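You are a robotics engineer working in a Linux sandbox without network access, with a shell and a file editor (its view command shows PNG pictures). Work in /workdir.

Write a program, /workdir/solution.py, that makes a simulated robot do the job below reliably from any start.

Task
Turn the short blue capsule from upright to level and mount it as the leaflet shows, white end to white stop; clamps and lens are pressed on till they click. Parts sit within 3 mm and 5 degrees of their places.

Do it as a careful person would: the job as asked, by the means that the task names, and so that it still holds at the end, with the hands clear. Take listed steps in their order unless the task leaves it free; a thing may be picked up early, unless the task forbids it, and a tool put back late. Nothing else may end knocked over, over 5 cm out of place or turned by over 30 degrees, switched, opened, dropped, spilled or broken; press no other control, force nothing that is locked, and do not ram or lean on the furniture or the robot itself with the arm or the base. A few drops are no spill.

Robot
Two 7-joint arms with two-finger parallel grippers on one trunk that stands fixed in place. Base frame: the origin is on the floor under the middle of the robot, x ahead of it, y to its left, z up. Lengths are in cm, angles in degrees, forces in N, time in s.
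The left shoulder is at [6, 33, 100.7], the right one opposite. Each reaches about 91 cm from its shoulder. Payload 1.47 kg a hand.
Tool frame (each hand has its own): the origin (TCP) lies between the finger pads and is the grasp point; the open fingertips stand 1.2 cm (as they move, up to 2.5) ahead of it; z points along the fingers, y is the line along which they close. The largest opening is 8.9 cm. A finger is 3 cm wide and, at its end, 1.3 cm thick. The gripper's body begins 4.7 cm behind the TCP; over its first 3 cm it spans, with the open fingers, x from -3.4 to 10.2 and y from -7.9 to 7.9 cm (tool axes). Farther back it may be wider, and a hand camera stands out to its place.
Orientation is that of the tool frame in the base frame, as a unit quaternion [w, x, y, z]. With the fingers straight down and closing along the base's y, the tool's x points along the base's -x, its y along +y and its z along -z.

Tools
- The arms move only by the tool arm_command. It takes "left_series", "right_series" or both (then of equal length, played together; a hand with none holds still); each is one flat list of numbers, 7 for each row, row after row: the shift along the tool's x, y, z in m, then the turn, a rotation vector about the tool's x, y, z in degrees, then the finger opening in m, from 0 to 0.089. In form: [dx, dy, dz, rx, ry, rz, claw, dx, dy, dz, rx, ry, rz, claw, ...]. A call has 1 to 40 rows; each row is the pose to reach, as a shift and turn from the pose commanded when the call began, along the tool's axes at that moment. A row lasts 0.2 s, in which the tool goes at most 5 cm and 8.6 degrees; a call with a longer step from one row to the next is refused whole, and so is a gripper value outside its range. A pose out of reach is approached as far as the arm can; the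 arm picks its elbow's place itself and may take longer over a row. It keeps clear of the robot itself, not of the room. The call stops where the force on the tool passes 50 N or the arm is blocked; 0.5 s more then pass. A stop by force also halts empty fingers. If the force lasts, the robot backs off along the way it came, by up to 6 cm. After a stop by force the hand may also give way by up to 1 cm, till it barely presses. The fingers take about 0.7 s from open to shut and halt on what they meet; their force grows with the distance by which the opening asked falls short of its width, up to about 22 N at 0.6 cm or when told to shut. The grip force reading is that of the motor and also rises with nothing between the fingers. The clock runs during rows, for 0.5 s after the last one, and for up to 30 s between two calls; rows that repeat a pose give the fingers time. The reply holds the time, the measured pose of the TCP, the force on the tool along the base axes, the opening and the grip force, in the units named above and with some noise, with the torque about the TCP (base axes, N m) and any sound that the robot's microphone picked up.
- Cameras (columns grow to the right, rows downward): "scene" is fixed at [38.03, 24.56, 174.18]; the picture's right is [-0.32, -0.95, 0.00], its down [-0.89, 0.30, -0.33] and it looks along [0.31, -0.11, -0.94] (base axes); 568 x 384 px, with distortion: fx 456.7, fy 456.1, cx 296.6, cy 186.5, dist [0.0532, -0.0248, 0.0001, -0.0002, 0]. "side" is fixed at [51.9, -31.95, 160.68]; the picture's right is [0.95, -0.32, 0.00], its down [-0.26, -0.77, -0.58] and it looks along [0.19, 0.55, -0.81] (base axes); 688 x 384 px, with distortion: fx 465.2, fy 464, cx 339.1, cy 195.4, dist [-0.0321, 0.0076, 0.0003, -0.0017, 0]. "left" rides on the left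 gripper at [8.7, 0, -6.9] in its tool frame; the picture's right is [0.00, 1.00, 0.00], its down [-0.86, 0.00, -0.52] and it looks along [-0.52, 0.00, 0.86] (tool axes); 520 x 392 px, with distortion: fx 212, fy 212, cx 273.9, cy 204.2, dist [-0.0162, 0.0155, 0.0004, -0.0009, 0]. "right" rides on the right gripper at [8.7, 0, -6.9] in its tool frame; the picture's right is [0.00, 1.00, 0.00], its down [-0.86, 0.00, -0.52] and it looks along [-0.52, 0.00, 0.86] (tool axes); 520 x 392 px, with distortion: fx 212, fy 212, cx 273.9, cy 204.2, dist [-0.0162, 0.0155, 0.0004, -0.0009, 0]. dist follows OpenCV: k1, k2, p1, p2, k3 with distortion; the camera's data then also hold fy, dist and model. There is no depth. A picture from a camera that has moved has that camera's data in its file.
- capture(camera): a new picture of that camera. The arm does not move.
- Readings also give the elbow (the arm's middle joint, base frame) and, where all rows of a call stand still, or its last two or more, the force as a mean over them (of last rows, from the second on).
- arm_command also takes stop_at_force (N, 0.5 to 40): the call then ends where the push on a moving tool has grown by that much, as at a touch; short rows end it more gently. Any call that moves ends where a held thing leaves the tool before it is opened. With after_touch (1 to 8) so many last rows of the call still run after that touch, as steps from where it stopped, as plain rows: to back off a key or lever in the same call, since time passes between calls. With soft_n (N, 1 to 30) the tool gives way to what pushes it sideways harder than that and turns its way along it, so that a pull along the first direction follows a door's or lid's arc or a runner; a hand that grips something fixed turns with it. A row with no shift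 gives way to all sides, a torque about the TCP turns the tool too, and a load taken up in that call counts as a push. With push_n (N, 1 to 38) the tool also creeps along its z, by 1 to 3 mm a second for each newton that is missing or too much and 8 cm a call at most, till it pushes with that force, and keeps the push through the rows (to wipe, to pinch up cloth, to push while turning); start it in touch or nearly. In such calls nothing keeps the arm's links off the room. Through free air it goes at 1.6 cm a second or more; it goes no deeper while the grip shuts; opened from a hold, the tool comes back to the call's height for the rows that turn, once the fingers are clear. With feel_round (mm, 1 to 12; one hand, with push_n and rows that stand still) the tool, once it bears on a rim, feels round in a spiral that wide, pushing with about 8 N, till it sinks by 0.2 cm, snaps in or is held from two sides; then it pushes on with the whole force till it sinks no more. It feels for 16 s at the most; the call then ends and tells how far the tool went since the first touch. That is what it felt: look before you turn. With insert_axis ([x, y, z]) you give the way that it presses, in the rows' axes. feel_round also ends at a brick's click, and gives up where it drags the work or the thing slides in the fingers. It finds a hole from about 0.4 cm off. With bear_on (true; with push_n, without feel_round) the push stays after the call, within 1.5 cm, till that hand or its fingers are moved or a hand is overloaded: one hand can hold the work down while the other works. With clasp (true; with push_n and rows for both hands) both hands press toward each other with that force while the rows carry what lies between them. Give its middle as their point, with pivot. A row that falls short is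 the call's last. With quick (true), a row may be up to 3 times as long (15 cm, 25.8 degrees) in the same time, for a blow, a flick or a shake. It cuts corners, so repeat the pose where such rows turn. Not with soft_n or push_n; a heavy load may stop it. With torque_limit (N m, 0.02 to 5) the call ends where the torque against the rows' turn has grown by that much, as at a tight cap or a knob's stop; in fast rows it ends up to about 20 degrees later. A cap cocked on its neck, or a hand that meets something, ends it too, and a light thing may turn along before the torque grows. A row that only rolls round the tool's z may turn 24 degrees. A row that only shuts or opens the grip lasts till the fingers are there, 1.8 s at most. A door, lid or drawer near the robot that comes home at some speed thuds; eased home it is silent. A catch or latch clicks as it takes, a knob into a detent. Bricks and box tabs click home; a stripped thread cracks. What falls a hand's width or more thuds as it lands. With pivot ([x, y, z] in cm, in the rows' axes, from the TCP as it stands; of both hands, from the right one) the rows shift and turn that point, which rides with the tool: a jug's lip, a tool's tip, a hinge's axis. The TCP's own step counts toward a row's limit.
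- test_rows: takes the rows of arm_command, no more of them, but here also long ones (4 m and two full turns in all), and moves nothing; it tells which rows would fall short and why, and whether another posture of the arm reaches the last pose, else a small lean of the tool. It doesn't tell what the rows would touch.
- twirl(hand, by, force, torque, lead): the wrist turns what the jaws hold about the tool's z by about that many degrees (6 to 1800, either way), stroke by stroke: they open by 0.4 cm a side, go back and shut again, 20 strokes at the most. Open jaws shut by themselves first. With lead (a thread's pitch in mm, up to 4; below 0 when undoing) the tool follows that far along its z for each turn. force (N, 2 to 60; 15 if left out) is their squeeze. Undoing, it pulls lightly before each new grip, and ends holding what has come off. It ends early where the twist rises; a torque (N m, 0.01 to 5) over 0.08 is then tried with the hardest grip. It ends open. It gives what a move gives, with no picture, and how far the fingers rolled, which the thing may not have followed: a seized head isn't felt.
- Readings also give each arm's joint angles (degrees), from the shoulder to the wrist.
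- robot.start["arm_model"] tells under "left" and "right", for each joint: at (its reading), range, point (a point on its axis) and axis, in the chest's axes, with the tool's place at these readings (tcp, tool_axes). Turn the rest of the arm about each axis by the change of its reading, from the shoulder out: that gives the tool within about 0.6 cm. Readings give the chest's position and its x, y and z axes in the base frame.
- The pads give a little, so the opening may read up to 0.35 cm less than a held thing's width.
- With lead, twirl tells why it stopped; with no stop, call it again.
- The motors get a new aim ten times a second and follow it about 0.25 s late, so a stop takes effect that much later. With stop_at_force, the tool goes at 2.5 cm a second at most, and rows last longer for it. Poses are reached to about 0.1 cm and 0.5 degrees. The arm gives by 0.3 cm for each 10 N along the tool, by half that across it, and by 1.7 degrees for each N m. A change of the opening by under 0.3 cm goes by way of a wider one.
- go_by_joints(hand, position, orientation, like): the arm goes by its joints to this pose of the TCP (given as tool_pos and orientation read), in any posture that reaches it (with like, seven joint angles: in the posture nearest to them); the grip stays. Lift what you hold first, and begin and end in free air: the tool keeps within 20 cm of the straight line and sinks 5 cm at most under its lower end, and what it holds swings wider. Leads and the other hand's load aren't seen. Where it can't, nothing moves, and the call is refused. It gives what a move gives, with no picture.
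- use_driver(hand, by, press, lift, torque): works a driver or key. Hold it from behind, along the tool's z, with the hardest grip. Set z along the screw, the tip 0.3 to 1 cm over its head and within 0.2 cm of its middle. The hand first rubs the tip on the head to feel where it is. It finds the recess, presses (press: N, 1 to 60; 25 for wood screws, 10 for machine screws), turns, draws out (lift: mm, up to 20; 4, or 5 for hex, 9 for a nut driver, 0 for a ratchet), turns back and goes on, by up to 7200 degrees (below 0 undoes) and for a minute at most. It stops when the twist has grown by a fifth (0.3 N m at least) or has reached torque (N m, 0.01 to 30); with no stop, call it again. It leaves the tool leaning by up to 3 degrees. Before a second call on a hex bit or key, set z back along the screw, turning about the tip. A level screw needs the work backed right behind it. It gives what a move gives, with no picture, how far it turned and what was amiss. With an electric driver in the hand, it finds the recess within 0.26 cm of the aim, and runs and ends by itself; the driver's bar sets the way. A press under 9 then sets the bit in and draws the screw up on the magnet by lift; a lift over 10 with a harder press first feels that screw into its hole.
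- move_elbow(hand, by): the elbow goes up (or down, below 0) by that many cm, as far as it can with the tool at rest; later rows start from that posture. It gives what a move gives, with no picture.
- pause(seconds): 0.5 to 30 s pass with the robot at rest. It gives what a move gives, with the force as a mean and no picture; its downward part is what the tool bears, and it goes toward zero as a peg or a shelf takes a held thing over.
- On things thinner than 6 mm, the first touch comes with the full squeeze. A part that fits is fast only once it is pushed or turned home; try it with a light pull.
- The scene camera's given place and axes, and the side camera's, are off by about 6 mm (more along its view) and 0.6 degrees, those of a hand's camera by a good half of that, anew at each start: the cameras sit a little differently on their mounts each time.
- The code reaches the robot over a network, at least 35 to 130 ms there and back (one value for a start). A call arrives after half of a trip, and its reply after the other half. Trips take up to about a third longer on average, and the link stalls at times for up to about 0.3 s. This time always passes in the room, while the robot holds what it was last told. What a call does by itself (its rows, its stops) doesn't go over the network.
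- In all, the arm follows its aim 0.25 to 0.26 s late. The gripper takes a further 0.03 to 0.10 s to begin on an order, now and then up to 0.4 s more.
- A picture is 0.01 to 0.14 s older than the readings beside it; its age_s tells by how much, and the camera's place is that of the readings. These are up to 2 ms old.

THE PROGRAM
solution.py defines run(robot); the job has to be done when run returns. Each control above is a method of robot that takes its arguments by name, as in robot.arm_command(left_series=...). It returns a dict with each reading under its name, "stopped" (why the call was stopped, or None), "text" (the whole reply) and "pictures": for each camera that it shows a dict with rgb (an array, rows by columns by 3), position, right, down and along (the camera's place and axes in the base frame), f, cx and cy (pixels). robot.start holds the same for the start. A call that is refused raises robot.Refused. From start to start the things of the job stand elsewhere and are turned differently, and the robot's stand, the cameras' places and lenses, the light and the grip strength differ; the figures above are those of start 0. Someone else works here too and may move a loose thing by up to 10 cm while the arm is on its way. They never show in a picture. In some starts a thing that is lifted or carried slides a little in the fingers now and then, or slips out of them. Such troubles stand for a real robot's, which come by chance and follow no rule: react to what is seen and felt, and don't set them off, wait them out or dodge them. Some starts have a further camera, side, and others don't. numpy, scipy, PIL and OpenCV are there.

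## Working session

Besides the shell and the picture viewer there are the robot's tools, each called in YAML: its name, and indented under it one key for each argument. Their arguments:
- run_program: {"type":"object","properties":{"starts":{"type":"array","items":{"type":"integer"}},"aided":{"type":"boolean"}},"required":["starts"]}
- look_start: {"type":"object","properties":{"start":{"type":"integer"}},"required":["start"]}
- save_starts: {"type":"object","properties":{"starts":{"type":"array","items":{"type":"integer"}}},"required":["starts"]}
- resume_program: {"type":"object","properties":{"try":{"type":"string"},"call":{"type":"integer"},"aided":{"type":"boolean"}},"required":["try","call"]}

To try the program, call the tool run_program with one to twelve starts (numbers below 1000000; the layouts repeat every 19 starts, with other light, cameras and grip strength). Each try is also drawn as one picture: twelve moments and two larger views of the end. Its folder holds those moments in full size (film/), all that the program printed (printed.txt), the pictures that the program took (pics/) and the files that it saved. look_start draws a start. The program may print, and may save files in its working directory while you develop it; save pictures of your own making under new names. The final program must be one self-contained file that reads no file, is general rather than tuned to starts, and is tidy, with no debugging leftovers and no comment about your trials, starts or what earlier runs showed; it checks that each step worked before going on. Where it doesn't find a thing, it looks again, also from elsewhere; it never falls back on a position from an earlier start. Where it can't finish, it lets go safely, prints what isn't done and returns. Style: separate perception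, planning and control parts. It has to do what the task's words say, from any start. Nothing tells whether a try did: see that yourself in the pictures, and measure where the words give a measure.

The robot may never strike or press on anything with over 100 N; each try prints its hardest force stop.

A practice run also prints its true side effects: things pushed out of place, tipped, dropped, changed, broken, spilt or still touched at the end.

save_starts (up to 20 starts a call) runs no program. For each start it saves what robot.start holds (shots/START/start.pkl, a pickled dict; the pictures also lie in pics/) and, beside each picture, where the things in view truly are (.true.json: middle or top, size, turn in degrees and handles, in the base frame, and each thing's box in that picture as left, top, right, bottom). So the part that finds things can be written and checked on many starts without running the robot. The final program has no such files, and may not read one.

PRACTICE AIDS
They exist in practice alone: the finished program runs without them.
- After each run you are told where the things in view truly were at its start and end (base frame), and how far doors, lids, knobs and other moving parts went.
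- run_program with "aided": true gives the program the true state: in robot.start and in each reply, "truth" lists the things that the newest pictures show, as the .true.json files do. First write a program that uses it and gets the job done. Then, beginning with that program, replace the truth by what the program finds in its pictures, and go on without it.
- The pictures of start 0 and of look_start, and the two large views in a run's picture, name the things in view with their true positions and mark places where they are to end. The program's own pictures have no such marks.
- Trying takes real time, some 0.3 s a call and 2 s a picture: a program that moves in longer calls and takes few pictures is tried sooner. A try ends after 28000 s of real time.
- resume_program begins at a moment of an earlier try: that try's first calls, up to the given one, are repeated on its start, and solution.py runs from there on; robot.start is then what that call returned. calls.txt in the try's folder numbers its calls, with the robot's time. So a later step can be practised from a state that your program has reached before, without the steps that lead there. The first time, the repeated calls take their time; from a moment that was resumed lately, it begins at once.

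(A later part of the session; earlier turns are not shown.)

```bash
cd /workdir/dev; cat appendix.py; cat ov.sh; cat lib.py; cat sh.py; cat ed.py; cat build.sh; cat mk.sh
```

```text
# ---------------- DEV APPENDIX ----------------
import pickle, time, traceback, builtins
np.set_printoptions(precision=2, suppress=True, linewidth=200)
LOG=[]; TRUTH={'t':None}; LOGF=open('log.txt','w'); DROP={}
def log(*a): builtins.print(*a,file=LOGF,flush=True)
def print(*a): builtins.print(*a); log('>>',*a)
def true_pose(t):
    c=t['centre']; n=t['name']
    if 'blue' in n:
        if t['tilt']==90 and c[2]>82: return shift(c[0],c[1],74)@turn('z',t['yaw']+180)@CAPSULE.stand
        return shift(*c)@turn('z',t['yaw'])@shift(z=-0.4) if t['tilt']<3 else None
    h={'bracket':2.6,'clamp':3.55,'lens':1.1}[n.split()[-1]]
    return shift(c[0],c[1],c[2]-h)@turn('z',t['yaw']) if t['tilt']<4 else None
def terr(kind,p):
    if not TRUTH['t'] or p is None: return ''
    ts=[t for t in TRUTH['t'] if t['name'].split()[-1]==kind.name]
    if not ts: return 'notruth'
    m=apply(p,kind.shape.centre); t=min(ts,key=lambda t:np.linalg.norm(np.array(t['centre'])-m))
    if true_pose(t) is None: return f"ERRC {m-t['centre']} tilt {np.degrees(np.arccos(p[2,2])):.0f} vs {t['tilt']} yaw {np.degrees(np.arctan2(p[1,0],p[0,0])):.0f} vs {t['yaw']} z{t['centre'][2]}"
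    q=Thing(kind,true_pose(t)).nearest(p)
    return f"ERR {to_twist(inverse(q)@p)} tilt{t['tilt']}"
def _wrap(cls,name,after,before=None):
    f=getattr(cls,name) if cls else globals()[name]
    def g(*a,**k):
        t0=time.process_time()
        if before: before(*a,**k)
        r=f(*a,**k); after(r,time.process_time()-t0,*a,**k); return r
    if cls: setattr(cls,name,g)
    else: globals()[name]=g
def _call(r,dt,self,hand,aim,control,/,**k):
    R=self.readings
    if R.get('truth'): note(R['truth'],self)
    NC[0]+=1
    ex={a:b for a,b in k.items() if 'series' not in a and a not in('hand','position','orientation','like','insert_axis')}
    n=len(k.get(hand+'_series',[]))//7
    extra=[l[:150] for l in R['text'].split('\n') if not l.startswith(('left_','right_','chest','clock','right joints','left joints','stopped'))]
    log(f"   #{NC[0]} t={R['clock']} {hand[0]} {'goj' if not n else 'rows%d'%n} {ex or ''} at {np.array(R[hand+'_tool_pos'])} e{self.tool(hand)[:3,3]-aim[:3,3]} F{self.force} w{R[hand+'_gripper_width']}",(f"q{self.joints(hand).round().astype(int)}" if not n else ''),(r[:110] if r else ''),extra or '')
NC=[0]; KNOWN=[]
def note(truth,rig):
    TRUTH['t']=truth
    for t in truth:
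        c=np.array(t['centre']); n=t['name'].split()[-1]
        if any(rig.claws[h]==0 and rig.width(h)>1 and np.linalg.norm(rig.tool(h)[:3,3]-c)<7 for h in HANDS): continue
        if not any(k[0]==n and np.linalg.norm(k[1]-c)<0.5 and abs(k[2]-t['tilt'])<8 for k in KNOWN):
            KNOWN.append((n,c,t['tilt'])); log('STATE',n,c,t['tilt'],t['yaw'])
_wrap(Rig,'call',_call)
def _picture(self,camera):
    r=self.robot.capture(camera=camera); NC[0]+=1
    if r.get('truth'): note(r['truth'],self)
    return r['pictures'][camera]
Rig.picture=_picture
def _look(v,dt,self,cam):
    LOG.append(dict(cam=cam,rgb=v.rgb.astype('uint8'),pose=v.pose,focal=v.focal,centre=v.centre,lens=v.lens,arms=v.arms,tool=v.tool,truth=TRUTH['t'],width=self.rig.width(cam) if cam in HANDS else None,
        load=(self.loads[cam].thing.kind.name,self.loads[cam].grip) if self.loads.get(cam) else None,things=[(t.kind.name,t.pose,t.seen_close,t.seat) for t in self.bench.things]))
    log(f"  look {len(LOG)-1} {cam} {dt:.1f}s", np.median(self.mounts[cam],axis=0) if cam in HANDS and 0<len(self.mounts[cam])<3 and not self.loads[cam] else '')
_wrap(Worker,'look',_look)
_KS={k.shape:k for k in(BRACKET,CAPSULE,CLAMP,LENS)}
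def _found(tag):
    def f(r,dt,*a):
        k=_KS.get([x for x in a if isinstance(x,Shape)][0],BRACKET)
        log('   ',tag,k.name,'%.2f'%r[0],None if r[1] is None else r[1][:3,3],terr(k,r[1]),'%.1fs'%dt)
    return f
_wrap(None,'search_bench',_found('search')); _wrap(None,'search_space',_found('SPACE'))
_wrap(None,'fit_edges',lambda r,dt,tr,*a: log('    FREEFIT %.2f'%r[1],terr(_KS[tr[0].shape],r[0])) if len(tr)>1 else None)
_wrap(None,'white_contrast',lambda r,dt,*a: log('    white %.2f'%r) if abs(r)<0.7 and r else None)
_wrap(None,'fit_mount',lambda r,dt,v,o: log('    mount',r[0],'%.2f'%r[1]) if r[1]<0.75 else None)
_wrap(None,'fit_grip',lambda r,dt,v,kind,grip,o: log('    grip',kind.name,'d',to_twist(r[0]@inverse(grip)),'%.2f'%r[1],terr(kind,v.tool@r[0]),'%.1fs'%dt))
_wrap(Bench,'refine',lambda r,dt,b,v,th,start,play: log('    refine',th.kind.name,r[0][:3,3],'d',to_twist(inverse(start)@r[0])[[0,1,2,5]],'%.2f'%r[1],terr(th.kind,r[0])))
_wrap(Bench,'settled',lambda r,dt,b,k,p: log('    SETTLED',k.name,r[:3,3],r[2,:3],terr(k,r)))
_wrap(Bench,'shows_seated',lambda r,dt,b,v,p,s: log('    SHOWS',p.kind.name,r))
def _d(st,kind): return f"{st.hand} g{(kind.grasps+kind.rescues).index(st.grasp)} c={st.cost:.1f} q={st.joints['above'].round().astype(int)} at {st.part[:3,3]} up{st.part[2,:3].round(1)}"
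_wrap(Job,'choose',lambda r,dt,j,kind: log('ROUTE',kind.name,_d(r.take,kind),'->',_d(r.leave,kind),'SEAT' if r.seat is not None else 'DOWN','%.1fs'%dt))
for _n in('lower','holds','press','seat'): _wrap(Worker,_n,lambda r,dt,*a,_n=_n: log('  ',_n.upper(),'=',r))
for _n in('take','mount','set_down','inspect','examine','track_down','overview','confirm','put_aside','give_up'): _wrap(Worker,_n,lambda *a,**k:None,lambda *a,_n=_n,**k: log('==',_n))
_run=run
def run(robot):
    TRUTH['t']=robot.start.get('truth')
    try: _run(robot)
    except Exception: print(traceback.format_exc())
    log('CPU',time.process_time())
    pickle.dump(LOG,open('log.pkl','wb'))
#!/bin/bash
grep -E "^>>|^ROUTE|^STATE|SPACE|FREEFIT|SETTLED|SHOWS.*False|SEAT = False|^CPU" /workdir/runs/$1/log.txt | tail -n +${2:-6} | sed -E 's/ q=\[[^]]*\]//g; s/ +/ /g' | cut -c1-190
import glob,pickle,json,sys,time
for f in sorted(glob.glob('/workdir/dev/p[0-9][0-9]_*.py')): exec(compile(open(f).read(),f,'exec'))
sys.path.insert(0,'/workdir/dev'); from mont import mont
np.set_printoptions(precision=2,suppress=True,linewidth=170)
def truth_of(s):
    th={}
    for f in glob.glob(f'/workdir/shots/{s}/pics/*.true.json'):
        for t in json.load(open(f))['things']: th[(t['name'],tuple(t['centre']))]=t
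    return list(th.values())
def true_pose(t):
    c=t['centre']; n=t['name']
    if 'blue' in n:
        if t['tilt']>45: return shift(c[0],c[1],74)@turn('z',t['yaw']+180)@CAPSULE.stand
        return shift(*c)@turn('z',t['yaw'])@shift(z=-0.4)
    h={'bracket':2.6,'clamp':3.55,'lens':1.1,'leaflet':13.3}[n.split()[-1]]
    X=shift(c[0],c[1],c[2]-h)@turn('z',t['yaw'])
    return X@shift(0,-9.65)@LEAFLET.stand if n=='leaflet' else X
def overlay(v,items,sc=1,gam=0.7):
    im=(255*np.clip(v.rgb[...,::-1]/230,0,1)**gam).astype('uint8')
    im=cv2.resize(im,None,fx=sc,fy=sc,interpolation=cv2.INTER_CUBIC)
    for sh,p in items:
        if p is None: continue
        i,o=sh.edges_from(apply(inverse(p),v.eye)); u=v.pixels(apply(p,sh.points[i])); u=u[v.inside(u)]
        for a in (u+0.5)*sc-0.5: cv2.circle(im,(int(a[0]*16),int(a[1]*16)),6,(0,0,255),-1,cv2.LINE_AA,4)
    return im
def calibrate(v,w,starts=True):
    tool=v.pose@inverse(CAMERA); w=round(w,1); res=[]
    for o in (grid((-.5,0,.5),(-.4,0,.4),[0]) if starts else [np.zeros(3)]):
        res.append(fit_edges(v,finger_shape(w),v.pose@pose(o)@inverse(CAMERA),v.pose,[.4]*3+[.3]*3,10,[(palm_shape(w),tool)],outline_only=True))
    p,sup=max(res,key=lambda r:r[1])
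    return inverse(v.pose)@tool@inverse(p)@v.pose,sup

KINDS={k.name:k for k in (LEAFLET,BRACKET,CAPSULE,CLAMP,LENS)}
def load_log(n):
    n=str(n).split('_'); return pickle.load(open(glob.glob(f'/workdir/runs/{int(n[0]):03d}_'+('*' if len(n)==1 else 'start'+n[1])+'/log.pkl')[0],'rb'))
def view_of(e):
    v=View(dict(right=e['pose'][:3,0],down=e['pose'][:3,1],along=e['pose'][:3,2],position=e['pose'][:3,3],f=e['focal'][0],fy=e['focal'][1],cx=e['centre'][0],cy=e['centre'][1],dist=e['lens'],rgb=e['rgb']))
    v.arms=e['arms']; v.tool=e['tool']
    if e['tool'] is not None:
        o=round(e['width'],1); v.own=[(finger_shape(o),v.tool),(palm_shape(o),v.tool)]
        if e['load']: v.own.append((KINDS[e['load'][0]].shape,v.tool@e['load'][1]))
    return v
def bench_of(e):
    b=Bench()
    for t,(n,p,c,seat) in zip(b.things,e['things']):
        t.pose,t.seen_close=p,c
        if seat is not None: b.set_seat(t,min(t.kind.seats,key=lambda s:np.abs(s-seat).sum()))
    return b
def show(n,idx,out='/workdir/m1.png',sc=1,cols=3,ov=True):
    L=load_log(n); ims=[]
    for i in idx:
        e=L[i]; v=view_of(e); b=bench_of(L[min(i+1,len(L)-1)])
        im=overlay(v,(b.placed()+v.own[2:]) if ov else [],sc); cv2.putText(im,f'{n}:{i}',(4,16),0,0.5,(0,255,255),1); ims.append(im)
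    h=max(i.shape[0] for i in ims); w=max(i.shape[1] for i in ims)
    ims=[cv2.copyMakeBorder(i,0,h-i.shape[0],0,w-i.shape[1],0) for i in ims]; cols=min(cols,len(ims))
    ims+=[ims[0]*0]*(-len(ims)%cols)
    cv2.imwrite(out,np.vstack([np.hstack(ims[k:k+cols]) for k in range(0,len(ims),cols)]))
exec(open('/workdir/dev/lib.py').read())
a=[x for x in sys.argv[2:] if x.isdigit()]
show(sys.argv[1],list(map(int,a)),sc=2 if 'x2' in sys.argv else 1,ov='raw' not in sys.argv,cols=2 if len(a)==4 or 'x2' in sys.argv else 3)
def sub(f,*pairs):
    s=open(f).read()
    for a,b in zip(pairs[::2],pairs[1::2]):
        assert s.count(a)==1,(f,s.count(a),a)
        s=s.replace(a,b)
    open(f,'w').write(s)
def between(f,a,b,new):
    s=open(f).read(); i=s.index(a); j=s.index(b,i) if b else len(s)
    open(f,'w').write(s[:i]+new+s[j:])
#!/bin/bash
cd /workdir/dev
python - "$1" <<'P'
import glob,sys
s="\n\n\n".join(open(f).read().strip("\n") for f in sorted(glob.glob('p[0-9][0-9]_*.py')))+"\n"
if sys.argv[1]!='final': s+=open('appendix.py').read()
open('../solution.py','w').write(s); compile(s,'s','exec'); print(len(s.split('\n')),'lines')
P
#!/bin/bash
# build with a test tail
cd /workdir/dev; ./build.sh >/dev/null; cat $1 >> ../solution.py
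```

```bash
cd /workdir/dev; ./ov.sh 024_start9 1 | head -90; grep -n "slipped\|does not reach" ../runs/024_start9/log.txt
```

```text
STATE bracket [ 73. -11.8 76.6] 0 27.0
STATE capsule [ 62.2 -27.2 82.5] 90 -159.0
STATE clamp [68.6 26.3 77.5] 0 -81.0
STATE clamp [60.9 17.3 77.5] 0 -55.0
STATE lens [68.4 3.3 75.1] 0 84.0
STATE leaflet [ 99.4 -18.9 87.3] 0 -98.0
ROUTE capsule right g31 c=2.4 at [ 62.47 -27.17 82.48] up[1. 0. 0.] -> right g31 c=0.0 at [ 59.83 -33. 76.22] up[0. 0. 1.] DOWN 1.7s
STATE capsule [ 59.9 -33. 76.6] 0 60.0
ROUTE capsule right g9 c=0.0 at [ 59.88 -32.96 76.22] up[0. 0. 1.] -> right g9 c=0.0 at [ 73.17 -11.98 78.08] up[0. 0. 1.] SEAT 1.6s
STATE capsule [ 72.9 -11.8 79.4] 9 28.0
>> Trouble: the capsule slipped out of the fingers.
 SPACE capsule 1.03 [ 73.1 -11.82 78.97] ERRC [ 0.12 -0.03 -0.03] tilt 12 vs 9 yaw 29 vs 28.0 z79.4 9.4s
 FREEFIT 0.68 ERRC [-0.01 0.09 -0.06] tilt 10 vs 9 yaw 28 vs 28.0 z79.4
 SETTLED capsule [ 72.96 -11.72 78.95] [ 0.15 -0.09 0.98] ERRC [-0.01 0.09 -0.06] tilt 10 vs 9 yaw 28 vs 28.0 z79.4
ROUTE capsule right g6 c=0.0 at [ 72.96 -11.72 78.95] up[ 0.2 -0.1 1. ] -> right g6 c=0.0 at [ 72.86 -11.72 78.08] up[0. 0. 1.] SEAT 3.2s
>> Trouble: the capsule slipped out of the fingers.
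 SPACE capsule 1.04 [ 72.85 -11.88 79.16] ERRC [-0.04 -0.04 0.15] tilt 14 vs 13 yaw 29 vs 27.0 z79.4 6.5s
 FREEFIT 0.82 ERRC [-0.01 0.06 0.15] tilt 14 vs 13 yaw 27 vs 27.0 z79.4
 SETTLED capsule [ 72.87 -11.79 79.16] [ 0.14 -0.19 0.97] ERRC [-0.01 0.06 0.15] tilt 14 vs 13 yaw 27 vs 27.0 z79.4
ROUTE capsule right g11 c=0.0 at [ 72.87 -11.79 79.16] up[ 0.1 -0.2 1. ] -> right g11 c=0.0 at [ 72.93 -11.81 78.08] up[0. 0. 1.] SEAT 3.6s
STATE measure [105. -47.1 77.3] 1 -65.0
STATE capsule [ 72.7 -11.8 78.5] 0 27.0
ROUTE clamp left g0 c=0.0 at [61.37 17.75 74. ] up[0. 0. 1.] -> left g0 c=0.0 at [58.31 0. 74. ] up[0. 0. 1.] DOWN 3.2s
STATE clamp [58.4 -0.2 77.5] 0 0.0
ROUTE clamp right g0 c=0.0 at [58.31 0. 74. ] up[0. 0. 1.] -> right g0 c=0.0 at [ 68.57 -13.93 74.85] up[0. 0. 1.] SEAT 3.5s
STATE clamp [ 68.6 -14. 78.6] 0 -153.0
>> Trouble: the clamp slipped out of the fingers.
 SPACE clamp 0.24 [36.72 56.29 90.53] ERR [-34.61 -26.79 16.58 173.3 8.99 7.48] tilt0 8.7s
 SPACE clamp 0.47 [ 70.84 -16.34 76.77] ERR [ -0.93 3.1 1.72 67.88 7.59 -14.38] tilt0 4.7s
 SPACE clamp 0.64 [87.09 56.07 72.58] ERR [ 26.51 -22.92 -1.37 35.42 58.66 52.29] tilt0 4.3s
 FREEFIT 0.31 ERR [ 26.5 -22.91 -1.25 36.21 57.53 55.54] tilt0
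 SPACE clamp 0.62 [ 57.8 -71.74 70.18] ERR [ 35.84 46.54 -4.87 29.17 -51.7 59.27] tilt0 4.6s
 FREEFIT 0.22 ERR [ 35.21 46.34 -5.6 29.49 -37.77 61.52] tilt0
 SPACE clamp 0.41 [37.18 33.45 93.35] ERR [-11.97 -29.92 19.4 6.28 169.49 -6.73] tilt0 5.2s
 SPACE clamp 0.22 [38.16 -8.17 86.89] ERR [-24.48 19.01 11.84 -81.86 22.9 61.43] tilt0 5.0s
>> Trouble: the clamp is nowhere to be seen.
 SPACE clamp 0.23 [37.1 56.36 90.74] ERR [ 34.61 26.41 16.79 -1.53 -172.23 2.07] tilt0 4.3s
 SPACE clamp 0.50 [ 70.68 -16.21 77.25] ERR [ -0.85 2.91 2.2 70.52 8.47 -15.12] tilt0 4.1s
 SPACE clamp 0.64 [87.85 57.85 71.92] ERR [ 28.15 -23.95 -2.03 10.02 42.62 64.92] tilt0 4.0s
 FREEFIT 0.33 ERR [ 28.5 -23.94 -2.01 9.08 40.11 68.9 ] tilt0
 SPACE clamp 0.63 [ 57.77 -71.56 70.22] ERR [ 35.78 46.37 -4.83 28.73 -48.05 59.51] tilt0 4.2s
 FREEFIT 0.20 ERR [ 34.96 46.12 -5.04 32.37 -36.51 62.69] tilt0
 SPACE clamp 0.41 [37.15 32.62 93.54] ERR [ 11.17 30.07 19.59 -173.66 7.49 5.6 ] tilt0 4.4s
 SPACE clamp 0.43 [ 38.51 -26.63 87.02] ERR [-32.54 2.41 11.97 44.61 -31.69 -0.81] tilt0 4.6s
>> Trouble: the clamp is nowhere to be seen.
 SPACE clamp 0.25 [38.03 50.25 86.81] ERR [-28.44 -26.44 12.86 32.32 -99.9 57.42] tilt0 4.0s
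 SPACE clamp 0.49 [ 70.9 -16.24 76.65] ERR [ -1.03 3.03 1.6 67.73 9.15 -15.44] tilt0 4.1s
 SPACE clamp 0.62 [87.94 58.13 72.32] ERR [ 28.41 -24.08 -1.63 7.78 44.73 64.17] tilt0 4.5s
 FREEFIT 0.30 ERR [ 28.33 -23.93 -1.75 9.79 43.37 65.79] tilt0
 SPACE clamp 0.62 [ 56.12 -62.26 78.18] ERR [ 33.03 37.33 3.13 -66.89 118.16 20.19] tilt0 4.9s
 FREEFIT 0.26 ERR [ 33.52 37.33 3.27 -69.24 118.29 25.06] tilt0
 SPACE clamp 0.27 [35.17 10.43 91.52] ERR [-10.44 35.5 17.57 -65.73 -70.2 45.79] tilt0 5.1s
 SPACE clamp 0.41 [ 36.49 -27.2 85.96] ERR [-34.6 2.82 10.91 44.55 -3.48 -2.73] tilt0 4.6s
>> Trouble: the clamp is nowhere to be seen.
 SPACE clamp 0.23 [37.16 56.65 90.48] ERR [ 34.89 26.3 16.53 5.53 -168.6 -11.58] tilt0 4.5s
 SPACE clamp 0.48 [ 69.3 -11.11 76.78] ERR [ -1.93 -2.26 1.73 -50.44 18.85 -4.52] tilt0 4.3s
 SPACE clamp 0.64 [86.33 56.12 74.52] ERR [ 26.67 -22.18 0.57 46.27 66.84 46.93] tilt0 4.1s
 FREEFIT 0.31 ERR [ 26.43 -22.13 0.77 48.63 65.93 48.91] tilt0
 SPACE clamp 0.63 [ 59.51 -71.79 70.25] ERR [ 34.34 47.36 -4.8 33.27 -50.34 58. ] tilt0 4.4s
 FREEFIT 0.19 ERR [ 33.77 46.7 -5.07 29.64 -37.71 61.65] tilt0
 SPACE clamp 0.31 [38.54 10.8 91.33] ERR [ 10.6 -32.11 17.38 93.94 44.33 20.67] tilt0 3.8s
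 SPACE clamp 0.25 [39.33 -6.96 89.83] ERR [-22.89 19.57 14.78 -35.95 -97.75 -33.14] tilt0 4.0s
>> Trouble: the clamp is nowhere to be seen.
 SPACE clamp 0.24 [37.22 56.47 90.38] ERR [ 34.71 26.27 16.43 1.71 -177.81 0.87] tilt0 4.1s
 SPACE clamp 0.50 [ 71.16 -15.86 76.72] ERR [ -1.44 2.82 1.67 67.73 15.3 -16.52] tilt0 3.9s
 SPACE clamp 0.65 [87.28 56.34 72.89] ERR [ 26.75 -23.15 -1.06 34.9 60.82 51.05] tilt0 3.4s
 FREEFIT 0.31 ERR [ 26.63 -23.31 -1.06 35.63 61.74 53.75] tilt0
 SPACE clamp 0.62 [ 56.97 -71.77 70.24] ERR [ 36.59 46.2 -4.81 28.94 -51.65 58.73] tilt0 3.6s
 FREEFIT 0.21 ERR [ 36.13 45.77 -5.44 26.05 -40.37 59.66] tilt0
 SPACE clamp 0.28 [35.77 12.11 91.53] ERR [ -8.88 34.64 17.58 -65.05 -71.28 34.91] tilt0 3.8s
 SPACE clamp 0.41 [ 41.58 -28.29 92.09] ERR [ -30.56 -0.47 17.04 44.01 -115.13 -11.55] tilt0 5.9s
>> Trouble: the clamp is nowhere to be seen.
 SPACE clamp 0.24 [36.83 56.71 90.58] ERR [ 35. 26.62 16.63 6.95 -170.64 -3.94] tilt0 4.5s
 SPACE clamp 0.48 [ 70.86 -15.59 75.81] ERR [ 1.3 -2.44 0.76 -42.37 -12.27 -17.95] tilt0 4.7s
 SPACE clamp 0.67 [86.11 56.02 74.95] ERR [ 26.61 -21.95 1. 47.19 68.91 49.86] tilt0 4.2s
 FREEFIT 0.40 ERR [ 26.27 -22.08 1.02 47.05 67.52 50.18] tilt0
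 SETTLED clamp [86.15 55.62 77.92] [-0. 1. 0.] ERR [ 26.22 -21.92 3.97 72.49 64.03 64.03] tilt0
ROUTE clamp left g0 c=0.0 at [68.81 26.24 74. ] up[0. 0. 1.] -> left g0 c=0.0 at [58.31 0. 74. ] up[0. 0. 1.] DOWN 4.3s
ROUTE clamp right g2 c=0.0 at [58.31 0. 74. ] up[0. 0. 1.] -> right g2 c=0.0 at [ 68.55 -13.95 74.85] up[0. 0. 1.] SEAT 4.0s
>> Trouble: the right arm does not reach its aim.
>> Trouble: the right arm does not reach its aim.
ROUTE clamp right g1 c=0.2 at [58.31 0. 74. ] up[0. 0. 1.] -> right g1 c=0.6 at [ 68.69 -13.88 74.85] up[0. 0. 1.] SEAT 3.7s
>> Trouble: the right arm does not reach its aim.
>> Trouble: the right arm does not reach its aim.
ROUTE clamp right g3 c=0.0 at [58.31 0. 74. ] up[0. 0. 1.] -> right g3 c=0.4 at [ 68.8 -13.93 74.85] up[0. 0. 1.] SEAT 3.4s
>> Trouble: the right arm does not reach its aim.
>> Trouble: the right arm does not reach its aim.
ROUTE clamp right g0 c=0.0 at [58.31 0. 74. ] up[0. 0. 1.] -> right g0 c=0.0 at [ 68.67 -14.01 74.85] up[0. 0. 1.] SEAT 3.7s
>> Trouble: the right arm does not reach its aim.
>> Trouble: the right arm does not reach its aim.
133:>> Trouble: the capsule slipped out of the fingers.
184:>> Trouble: the capsule slipped out of the fingers.
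335:>> Trouble: the clamp slipped out of the fingers.
1081:>> Trouble: the right arm does not reach its aim.
1084:>> Trouble: the right arm does not reach its aim.
1129:>> Trouble: the right arm does not reach its aim.
1132:>> Trouble: the right arm does not reach its aim.
1181:>> Trouble: the right arm does not reach its aim.
1184:>> Trouble: the right arm does not reach its aim.
1228:>> Trouble: the right arm does not reach its aim.
1231:>> Trouble: the right arm does not reach its aim.
1241:>> Trouble: the clamp slipped out of the fingers.
1290:>> Trouble: the clamp slipped out of the fingers.
```

```bash
cd /workdir/runs/024_start9; sed -n 305,345p log.txt | cut -c1-260; echo ......; sed -n 1060,1090p log.txt | cut -c1-260; echo .....;  sed -n 1225,1295p log.txt | cut -c1-240
```

```text
   #188 t=373.9 r goj  at [58.35 -0.11 88.46] e[ 0.04 -0.11 -0.12] F[ 0.3 -0.7  0.4] w8.9 q[  32   33    0   84    0   62 -148]  
   #189 t=375.8 r rows1  at [58.19  0.04 88.67] e[-0.12  0.04  0.09] F[ 0.1   0.1  -0.11] w5.21   
   #190 t=377.0 r rows3  at [58.21  0.03 88.66] e[-0.1   0.03  0.08] F[0.05 0.18 0.05] w5.21   
  look 43 right 0.0s 
    search clamp 0.95 [58.21 -0.23 74.  ] ERR [-0.19 -0.03  0.05  0.    0.   -0.08] tilt0 0.3s
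    refine clamp [58.29 -0.19 74.  ] d [ 0.08  0.05  0.   -0.31] 0.82 ERR [-0.11  0.01  0.05  0.    0.   -0.39] tilt0
    refine lens [68.26  3.21 74.  ] d [-0.14  0.13  0.    0.  ] 1.00 ERR [-0.16 -0.05  0.    0.    0.    0.  ] tilt0
   #192 t=380.2 r rows9 {'stop_at_force': 6} at [58.28 -0.27 85.67] e[-0.01 -0.08  0.09] F[-0.4 -1.5  0.6] w5.21   
  look 44 right 0.0s 
    refine clamp [58.41 -0.22 74.  ] d [ 0.13 -0.03  0.   -0.02] 0.81 ERR [ 0.01 -0.02  0.05  0.    0.   -0.4 ] tilt0
   #194 t=382.9 r rows9 {'stop_at_force': 6} at [58.43 -0.25 82.51] e[ 0.02 -0.03 -0.07] F[-0.2  0.3  0.7] w5.21   
   #195 t=384.4 r rows1  at [58.44 -0.26 82.53] e[ 0.03 -0.04 -0.05] F[ 0.02 -0.13 -0.04] w2.79   
== mount
   #196 t=387.6 r rows13  at [58.48 -0.26 93.07] e[ 0.07 -0.04  0.06] F[-0.1  1.6 -0.6] w2.79   
  look 45 right 0.0s 
    grip clamp d [ 0.08  0.    0.48  0.1  -0.51  0.14] 0.84 ERR [ 0.05 -0.07 -0.07 -0.1  -0.51 -0.37] tilt0 0.1s
   #198 t=390.2 r goj  at [64.01 -6.59 93.37] e[ 0.06 -0.02  0.08] F[ 0.2 -0.2 -0.6] w2.79 q[ 24  35   1  74   0  71 -79]  
   #199 t=392.4 r goj  at [ 68.37 -14.09  93.5 ] e[-0.1  -0.11  0.01] F[0.3 0.8 0.2] w2.79 q[ 17  38   0  68   0  72 -10]  
   #200 t=393.6 r rows3  at [ 68.36 -14.07  93.5 ] e[-0.11 -0.09  0.01] F[ 0.28 -0.08 -0.2 ] w2.79   
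  look 46 right 0.0s 
    grip clamp d [ 0.  0. -0.  0.  0.  0.] 0.88 ERR [ 0.14 -0.02 -0.04  0.2   0.01 -0.71] tilt1 0.1s
    refine bracket [ 72.64 -11.92  74.  ] d [-0.06 -0.07  0.   -0.22] 0.85 ERR [-0.06  0.01  0.    0.    0.    0.05] tilt0
   #202 t=395.5 r rows4  at [ 68.5  -14.06  90.58] e[ 0.06 -0.   -0.06] F[ 0.3 -0.5 -0.8] w2.79   
  look 47 right 0.0s 
    grip clamp d [ 0.  0. -0.  0.  0.  0.] 0.87 ERR [ 0.01  0.04 -0.16  0.2   0.01 -0.71] tilt1 0.1s
    refine bracket [ 72.73 -11.84  74.  ] d [ 0.12  0.03  0.   -0.02] 0.86 ERR [0.06 0.04 0.   0.   0.   0.03] tilt0
STATE clamp [ 68.6 -14.   78.6] 0 -153.0
   #204 t=397.7 r rows4  at [ 68.57 -14.06  88.25] e[ 0.03 -0.09  0.11] F[-0.2  0.8 -0.3] w0.0  stopped in row 4 (right hand): the held thing left the tool; the commanded pose is now the measured one 
   #205 t=398.9 r rows1  at [ 68.57 -14.05  88.25] e[0.   0.01 0.  ] F[ 0.12  0.03 -0.15] w5.18   
   #206 t=399.7 r rows1  at [ 68.57 -14.05  88.25] e[0.   0.01 0.  ] F[ 0.48  0.24 -0.06] w5.18   
>> Trouble: the clamp slipped out of the fingers.
== track_down
== overview
   #207 t=401.2 r goj  at [ 58.78 -46.26 100.81] e[-0.02 -0.09  0.  ] F[-0.8  0.7  0.3] w5.18 q[-11  13  -4  94   1  72  -6]  
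   #208 t=402.6 r goj  at [ 34.39 -61.24 107.34] e[-0.08  0.13  0.03] F[ 0.1  0.6 -1.2] w5.18 q[-44 -15  -1 115   0  80   0]  
  look 48 scene 0.0s 
  look 49 side 0.0s 
    search clamp 0.80 [47.79 43.03 81.08] ERR [ 19.78  17.94   7.13 149.28 100.58   0.  ] tilt0 1.5s
    search clamp 0.54 [80.99 49.29 74.  ] ERR [ 20.77 -15.84   0.05   0.     0.   -29.11] tilt0 1.6s
== examine
   #211 t=408.5 l goj  at [ 42.81  50.38 103.19] e[0.13 0.06 0.11] F[ 0.4 -0.1  0.3] w5.21 q[-21 -14   1 122 -10  73  64]  
......
    refine clamp [58.17 -0.05 74.  ] d [ 0.24 -0.02  0.   -2.59] 0.82 ERR [ 0.13  0.05  0.05  0.    0.   -0.3 ] tilt0
    refine lens [68.37  3.26 74.  ] d [0.08 0.08 0.   0.  ] 0.98 ERR [-0.04 -0.03  0.    0.    0.    0.  ] tilt0
   #780 t=1454.8 r rows8 {'stop_at_force': 6} at [57.26 -0.03 85.67] e[0.04 0.02 0.03] F[-0.6 -0.4 -0.2] w5.18   
  look 191 right 0.0s 
    refine clamp [58.25  0.   74.  ] d [-0.07 -0.05  0.   -0.06] 0.78 ERR [ 0.05 -0.    0.05  0.    0.   -0.36] tilt0
   #782 t=1457.4 r rows9 {'stop_at_force': 6} at [57.92  0.11 82.73] e[0.1  0.11 0.05] F[-0.6  0.  -0.5] w5.18   
   #783 t=1458.6 r rows1  at [57.92  0.11 82.74] e[0.1  0.11 0.06] F[-0.11  0.3   0.19] w2.81   
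== mount
   #784 t=1461.8 r rows13  at [57.83  0.08 93.26] e[0.01 0.08 0.03] F[ 0.4 -0.8 -0.7] w2.81   
  look 192 right 0.0s 
    grip clamp d [-0.08 -0.    0.33  0.21 -0.06  0.07] 0.88 ERR [-0.02 -0.   -0.06 -0.16 -0.06 -0.61] tilt0 0.1s
   #786 t=1463.9 r goj  at [ 68.28 -14.05  93.44] e[ 0.    0.04 -0.13] F[-0.7 -1.1  0. ] w2.81 q[ 14  29   3  86   0  55 -11]  
   #787 t=1465.1 r rows3  at [ 68.27 -14.02  93.49] e[-0.01  0.07 -0.08] F[ 0.08  0.09 -0.18] w2.81   
  look 193 right 0.0s 
    grip clamp d [-0.03  0.01  0.44  0.06 -1.    0.01] 0.83 ERR [-0.01 -0.06 -0.18  0.09 -0.86  0.11] tilt1 0.1s
    refine bracket [ 72.78 -11.73  74.  ] d [ 0.18  0.04  0.   -0.17] 0.73 ERR [0.15 0.12 0.   0.   0.   0.04] tilt0
   #789 t=1466.9 r rows4  at [ 68.41 -13.98  91.23] e[ 0.05 -0.01  0.07] F[ 0.6  0.7 -0.7] w2.81   
  look 194 right 0.0s 
    grip clamp d [ 0. -0.  0.  0.  0.  0.] 0.89 ERR [-0.03 -0.01 -0.13 -0.28  0.06  0.18] tilt0 0.1s
    refine bracket [ 72.78 -11.78  74.  ] d [-0.02 -0.04  0.    0.11] 0.72 ERR [0.13 0.07 0.   0.   0.   0.15] tilt0
   #791 t=1468.8 r rows4  at [ 68.68 -14.02  89.61] e[0.32 0.01 0.95] F[-2.7 -0.1 11.7] w2.81   ['heard: snap']
>> Trouble: the right arm does not reach its aim.
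== put_aside
   #792 t=1470.8 r rows7  at [ 68.32 -14.03  93.1 ] e[-0.36 -0.01 -0.92] F[0.4 0.7 0.9] w2.81   
>> Trouble: the right arm does not reach its aim.
== put_aside
   #793 t=1472.0 r rows3  at [ 68.37 -13.93  94.05] e[0.05 0.1  0.03] F[-0.9  0.5 -0.4] w2.81   
  look 195 right 0.0s 
    grip clamp d [ 0. -0.  0.  0.  0.  0.] 0.92 ERR [-0.05 -0.1  -0.11  0.06 -0.02  0.15] tilt1 0.1s
== set_down
   #795 t=1473.5 r goj  at [58.01 -0.11 94.05] e[0.02 0.06 0.04] F[ 0.3 -0.1 -0.4] w2.81 q[29 21  4 97 -2 51  4]  
.....
    grip clamp d [-0.  0. -0.  0.  0.  0.] 0.88 ERR [ 0.09  0.03 -0.11 -0.04  0.12  0.1 ] tilt0 0.1s
    refine bracket [ 72.77 -11.91  74.  ] d [ 0.   -0.12  0.    0.03] 0.73 ERR [ 0.06 -0.04  0.    0.    0.    0.18] tilt0
   #878 t=1607.5 r rows4  at [ 68.76 -13.89  89.12] e[0.09 0.12 1.01] F[-2.2  0.1 11.5] w2.82   
>> Trouble: the right arm does not reach its aim.
== put_aside
   #879 t=1609.5 r rows7  at [ 68.65 -13.91  92.38] e[-0.11 -0.02 -1.09] F[0.  1.  0.1] w2.82   
>> Trouble: the right arm does not reach its aim.
== put_aside
   #880 t=1611.0 r rows4  at [ 68.64 -13.9   93.51] e[-0.01  0.01  0.04] F[-1.  -0.1 -1.2] w2.82   
  look 216 right 0.0s 
    grip clamp d [-0.  0. -0.  0.  0.  0.] 0.85 ERR [ 0.04 -0.03 -0.1  -0.07  0.    0.1 ] tilt1 0.1s
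== set_down
STATE clamp [61.2 -0.4 77.6] 1 -93.0
   #882 t=1613.4 r goj  at [58.27 -0.02 93.31] e[-0.03 -0.01 -0.15] F[ 1.   0.1 -0.4] w0.0 q[ 31  31   1  81  -1  69 -57] stopped (right hand): the held thing left the tool; the commanded pose is now the measured one 
   #883 t=1614.6 r rows1  at [58.29 -0.03 93.31] e[ 0.02 -0.01  0.  ] F[ 0.01  0.07 -0.03] w5.16   
   #884 t=1615.6 r rows1  at [58.29 -0.03 93.31] e[ 0.02 -0.01  0.  ] F[-0.24  0.15 -0.02] w5.16   
>> Trouble: the clamp slipped out of the fingers.
== track_down
== overview
   #885 t=1618.0 r goj  at [ 57.53 -38.61 102.65] e[-0.13  0.19  0.11] F[-0.2 -0.4 -0.7] w5.16 q[ -4   8  -2  98   0  74 -29]  
   #886 t=1619.7 r goj  at [ 34.43 -61.29 107.46] e[-0.04  0.08  0.15] F[-0.3 -0.9 -1. ] w5.16 q[-42 -15  -3 115  -1  80   1]  
  look 217 scene 0.0s 
  look 218 side 0.0s 
    search clamp 0.98 [61.1 -0.7 74. ] ERR [-0.29 -0.12  0.05  0.    0.    0.16] tilt0 0.9s
    search clamp 1.00 [60.86 -0.72 74.  ] ERR [-0.33  0.13  0.05  0.    0.   -1.49] tilt0 0.8s
== examine
   #889 t=1624.7 r goj  at [ 56.4  -41.2  104.79] e[-0.02 -0.07  0.06] F[-0.6  0.3 -0.5] w5.16 q[-10   5  -4  99  10  76 -60]  
   #890 t=1627.4 r goj  at [61.53 -7.61 99.37] e[-0.15 -0.14  0.1 ] F[-0.8  0.3 -0.8] w5.16 q[  18   25    1   82   18   71 -120]  
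   #891 t=1629.4 r rows3  at [61.66 -7.48 99.32] e[-0.02 -0.01  0.05] F[-0.01  0.01 -0.17] w5.16   
  look 219 right 0.0s 
   #893 t=1632.6 r goj  at [61.84 -8.98 98.66] e[ 0.03 -0.    0.03] F[-0.1 -0.4 -0.7] w5.16 q[ 14  23   2  86  22  69 -16]  
   #894 t=1635.4 r goj  at [ 61.87 -10.6   97.91] e[ 0.07  0.01 -0.12] F[ 0.7 -0.5 -0.7] w5.16 q[13 22  0 90 27 67 88]  
   #895 t=1636.6 r rows3  at [ 61.91 -10.6   97.94] e[ 0.11  0.01 -0.09] F[-0.04  0.08 -0.01] w5.16   
  look 220 right 0.0s 
   #897 t=1639.6 r goj  at [56.49 -3.18 96.02] e[-0.15  0.04  0.04] F[-0.2 -0.3  0.1] w5.16 q[32 22 -2 89  1 68  0]  
   #898 t=1642.1 r goj  at [52.61  4.98 97.98] e[-0.06  0.08 -0.05] F[0.4 0.4 1.1] w5.16 q[ 48  22   0  89 -27  68 -87]  
   #899 t=1643.3 r rows3  at [52.6   4.98 97.96] e[-0.07  0.08 -0.07] F[ 0.13 -0.1   0.14] w5.16   
  look 221 right 0.0s 
    refine bracket [ 72.63 -11.96  74.  ] d [-0.14  0.02  0.   -0.09] 0.64 ERR [-0.09 -0.02  0.    0.    0.    0.1 ] tilt0
    SPACE clamp 0.95 [60.86 -0.73 73.46] ERR [-0.33  0.12 -0.49  4.95  3.06  0.71] tilt0 4.6s
    FREEFIT 0.62 ERR [-0.02  0.01 -0.18  1.85 -0.05 -0.53] tilt0
    SETTLED clamp [61.11 -0.43 74.  ] [-0. -0.  1.] ERR [-0.03 -0.11  0.05 -0.    0.   -0.53] tilt0
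ROUTE clamp right g2 c=0.0 q=[ 28  30  -1  83  10  62 -64] at [61.11 -0.43 74.  ] up[0. 0. 1.] -> right g2 c=0.0 q=[ 15  29   1  86   2  55 -12] at [ 68.54 -14.05  74.85] up[0. 0. 1.] SEAT 4.3s
== take
   #901 t=1654.3 r goj  at [61.05 -1.72 88.54] e[ 0.04  0.18 -0.05] F[ 0.3 -1.  -0.3] w5.16 q[ 27  32   0  88  11  56 -65]  
   #902 t=1655.1 r rows1  at [61.05 -1.73 88.56] e[ 0.04  0.17 -0.03] F[ 0.15 -0.21  0.09] w5.16   
   #903 t=1656.3 r rows3  at [61.05 -1.73 88.56] e[ 0.04  0.17 -0.03] F[0.05 0.05 0.07] w5.16   
  look 222 right 0.0s 
    refine clamp [60.97 -0.3  74.  ] d [0.12 0.14 0.   0.35] 0.85 ERR [ 0.09  0.03  0.05 -0.    0.   -0.18] tilt0
    refine lens [68.35  3.47 74.  ] d [0.04 0.   0.   0.  ] 0.98 ERR [0.02 0.18 0.   0.   0.   0.  ] tilt0
   #905 t=1659.1 r rows9 {'stop_at_force': 6} at [60.9  -1.36 85.66] e[-0.02 -0.11  0.02] F[-0.1  0.3  0.4] w5.16   
  look 223 right 0.0s 
    refine clamp [60.93 -0.54 74.  ] d [-0.24  0.03  0.   -0.1 ] 0.77 ERR [-0.14  0.07  0.05 -0.    0.   -0.28] tilt0
   #907 t=1661.6 r rows8 {'stop_at_force': 6} at [60.9  -0.99 82.83] e[-0.   -0.02  0.15] F[-0.7  0.  -0.8] w5.16   
   #908 t=1663.2 r rows1  at [60.84 -0.92 82.68] e[-0.06  0.05 -0.  ] F[ 0.06 -0.23  0.12] w2.8   
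== mount
   #909 t=1666.4 r rows13  at [60.89 -0.88 93.38] e[-0.01  0.09  0.05] F[0. 0. 0.] w2.8   
  look 224 right 0.0s 
    grip clamp d [ 0.01  0.01  0.6   0.18 -0.79  0.21] 0.88 ERR [ 0.02  0.    0.01 -0.17 -0.71 -0.43] tilt1 0.1s
STATE clamp [36.8  9.5 58.9] 102 -108.0
   #911 t=1668.5 r goj  at [ 67.25 -12.57  93.78] e[-0.77  1.73 -0.14] F[-0.2 -0.6  0.2] w0.0 q[ 16  28   2  86   2  56 -19] stopped (right hand): the held thing left the tool; the commanded pose is now the measured one 
STATE clamp [ 24.1 -23.    4.1] 90 113.0
   #912 t=1669.7 r rows1  at [ 67.27 -12.25  93.78] e[0.02 0.32 0.  ] F[-0.12 -0.2  -0.07] w5.21   ['heard: thud']
STATE clamp [ 19.3 -18.6   0.8] 90 -13.0
   #913 t=1670.5 r rows1  at [ 67.27 -12.26  93.78] e[0.02 0.31 0.  ] F[-0.47  0.12  0.01] w5.21   
>> Trouble: the clamp slipped out of the fingers.
== track_down
== overview
   #914 t=1672.1 r goj  at [ 58.07 -44.9  102.27] e[ 0.04 -0.03 -0.08] F[0.4 0.2 0.1] w5.21 q[-14   7   1 100   1  68 -10]  
   #915 t=1674.3 r goj  at [ 34.61 -61.22 107.29] e[ 0.14  0.15 -0.02] F[0.2 0.1 0.5] w5.21 q[-43 -15  -1 115   0  80   0]  
  look 225 scene 0.0s 
```

```bash
cd /workdir/dev; export OMP_NUM_THREADS=1 OPENBLAS_NUM_THREADS=1; sed -n 345,400p ../runs/024_start9/log.txt | grep -E "look|==|SPACE|search|refine" | cut -c1-160; python sh.py 24_9 48 49 53 54 55 56 raw
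```

```text
  look 50 left 0.6s 
  look 51 left 0.7s 
  look 52 left 0.6s 
    SPACE clamp 0.24 [36.72 56.29 90.53] ERR [-34.61 -26.79  16.58 173.3    8.99   7.48] tilt0 8.7s
== examine
  look 53 right 0.0s 
  look 54 right 0.0s 
  look 55 right 0.0s 
    refine bracket [ 72.82 -11.91  74.  ] d [ 0.05 -0.11  0.    0.11] 0.77 ERR [ 0.1  -0.07  0.    0.    0.    0.14] tilt0
    SPACE clamp 0.47 [ 70.84 -16.34  76.77] ERR [ -0.93   3.1    1.72  67.88   7.59 -14.38] tilt0 4.7s
  look 56 right 0.0s 
    search clamp 0.25 [ 72.59 -19.08  81.08] ERR [  -1.25    6.33    6.03    9.2  -179.76   -0.  ] tilt0 0.8s
  look 57 left 0.7s 
    search clamp 0.83 [76.4  56.73 81.08] ERR [ -28.83   12.46    7.13   86.85 -157.66   -0.  ] tilt0 1.4s
== examine
  look 58 left 0.0s 
  look 59 left 0.0s 
  look 60 left 0.0s 
    SPACE clamp 0.64 [87.09 56.07 72.58] ERR [ 26.51 -22.92  -1.37  35.42  58.66  52.29] tilt0 4.3s
```

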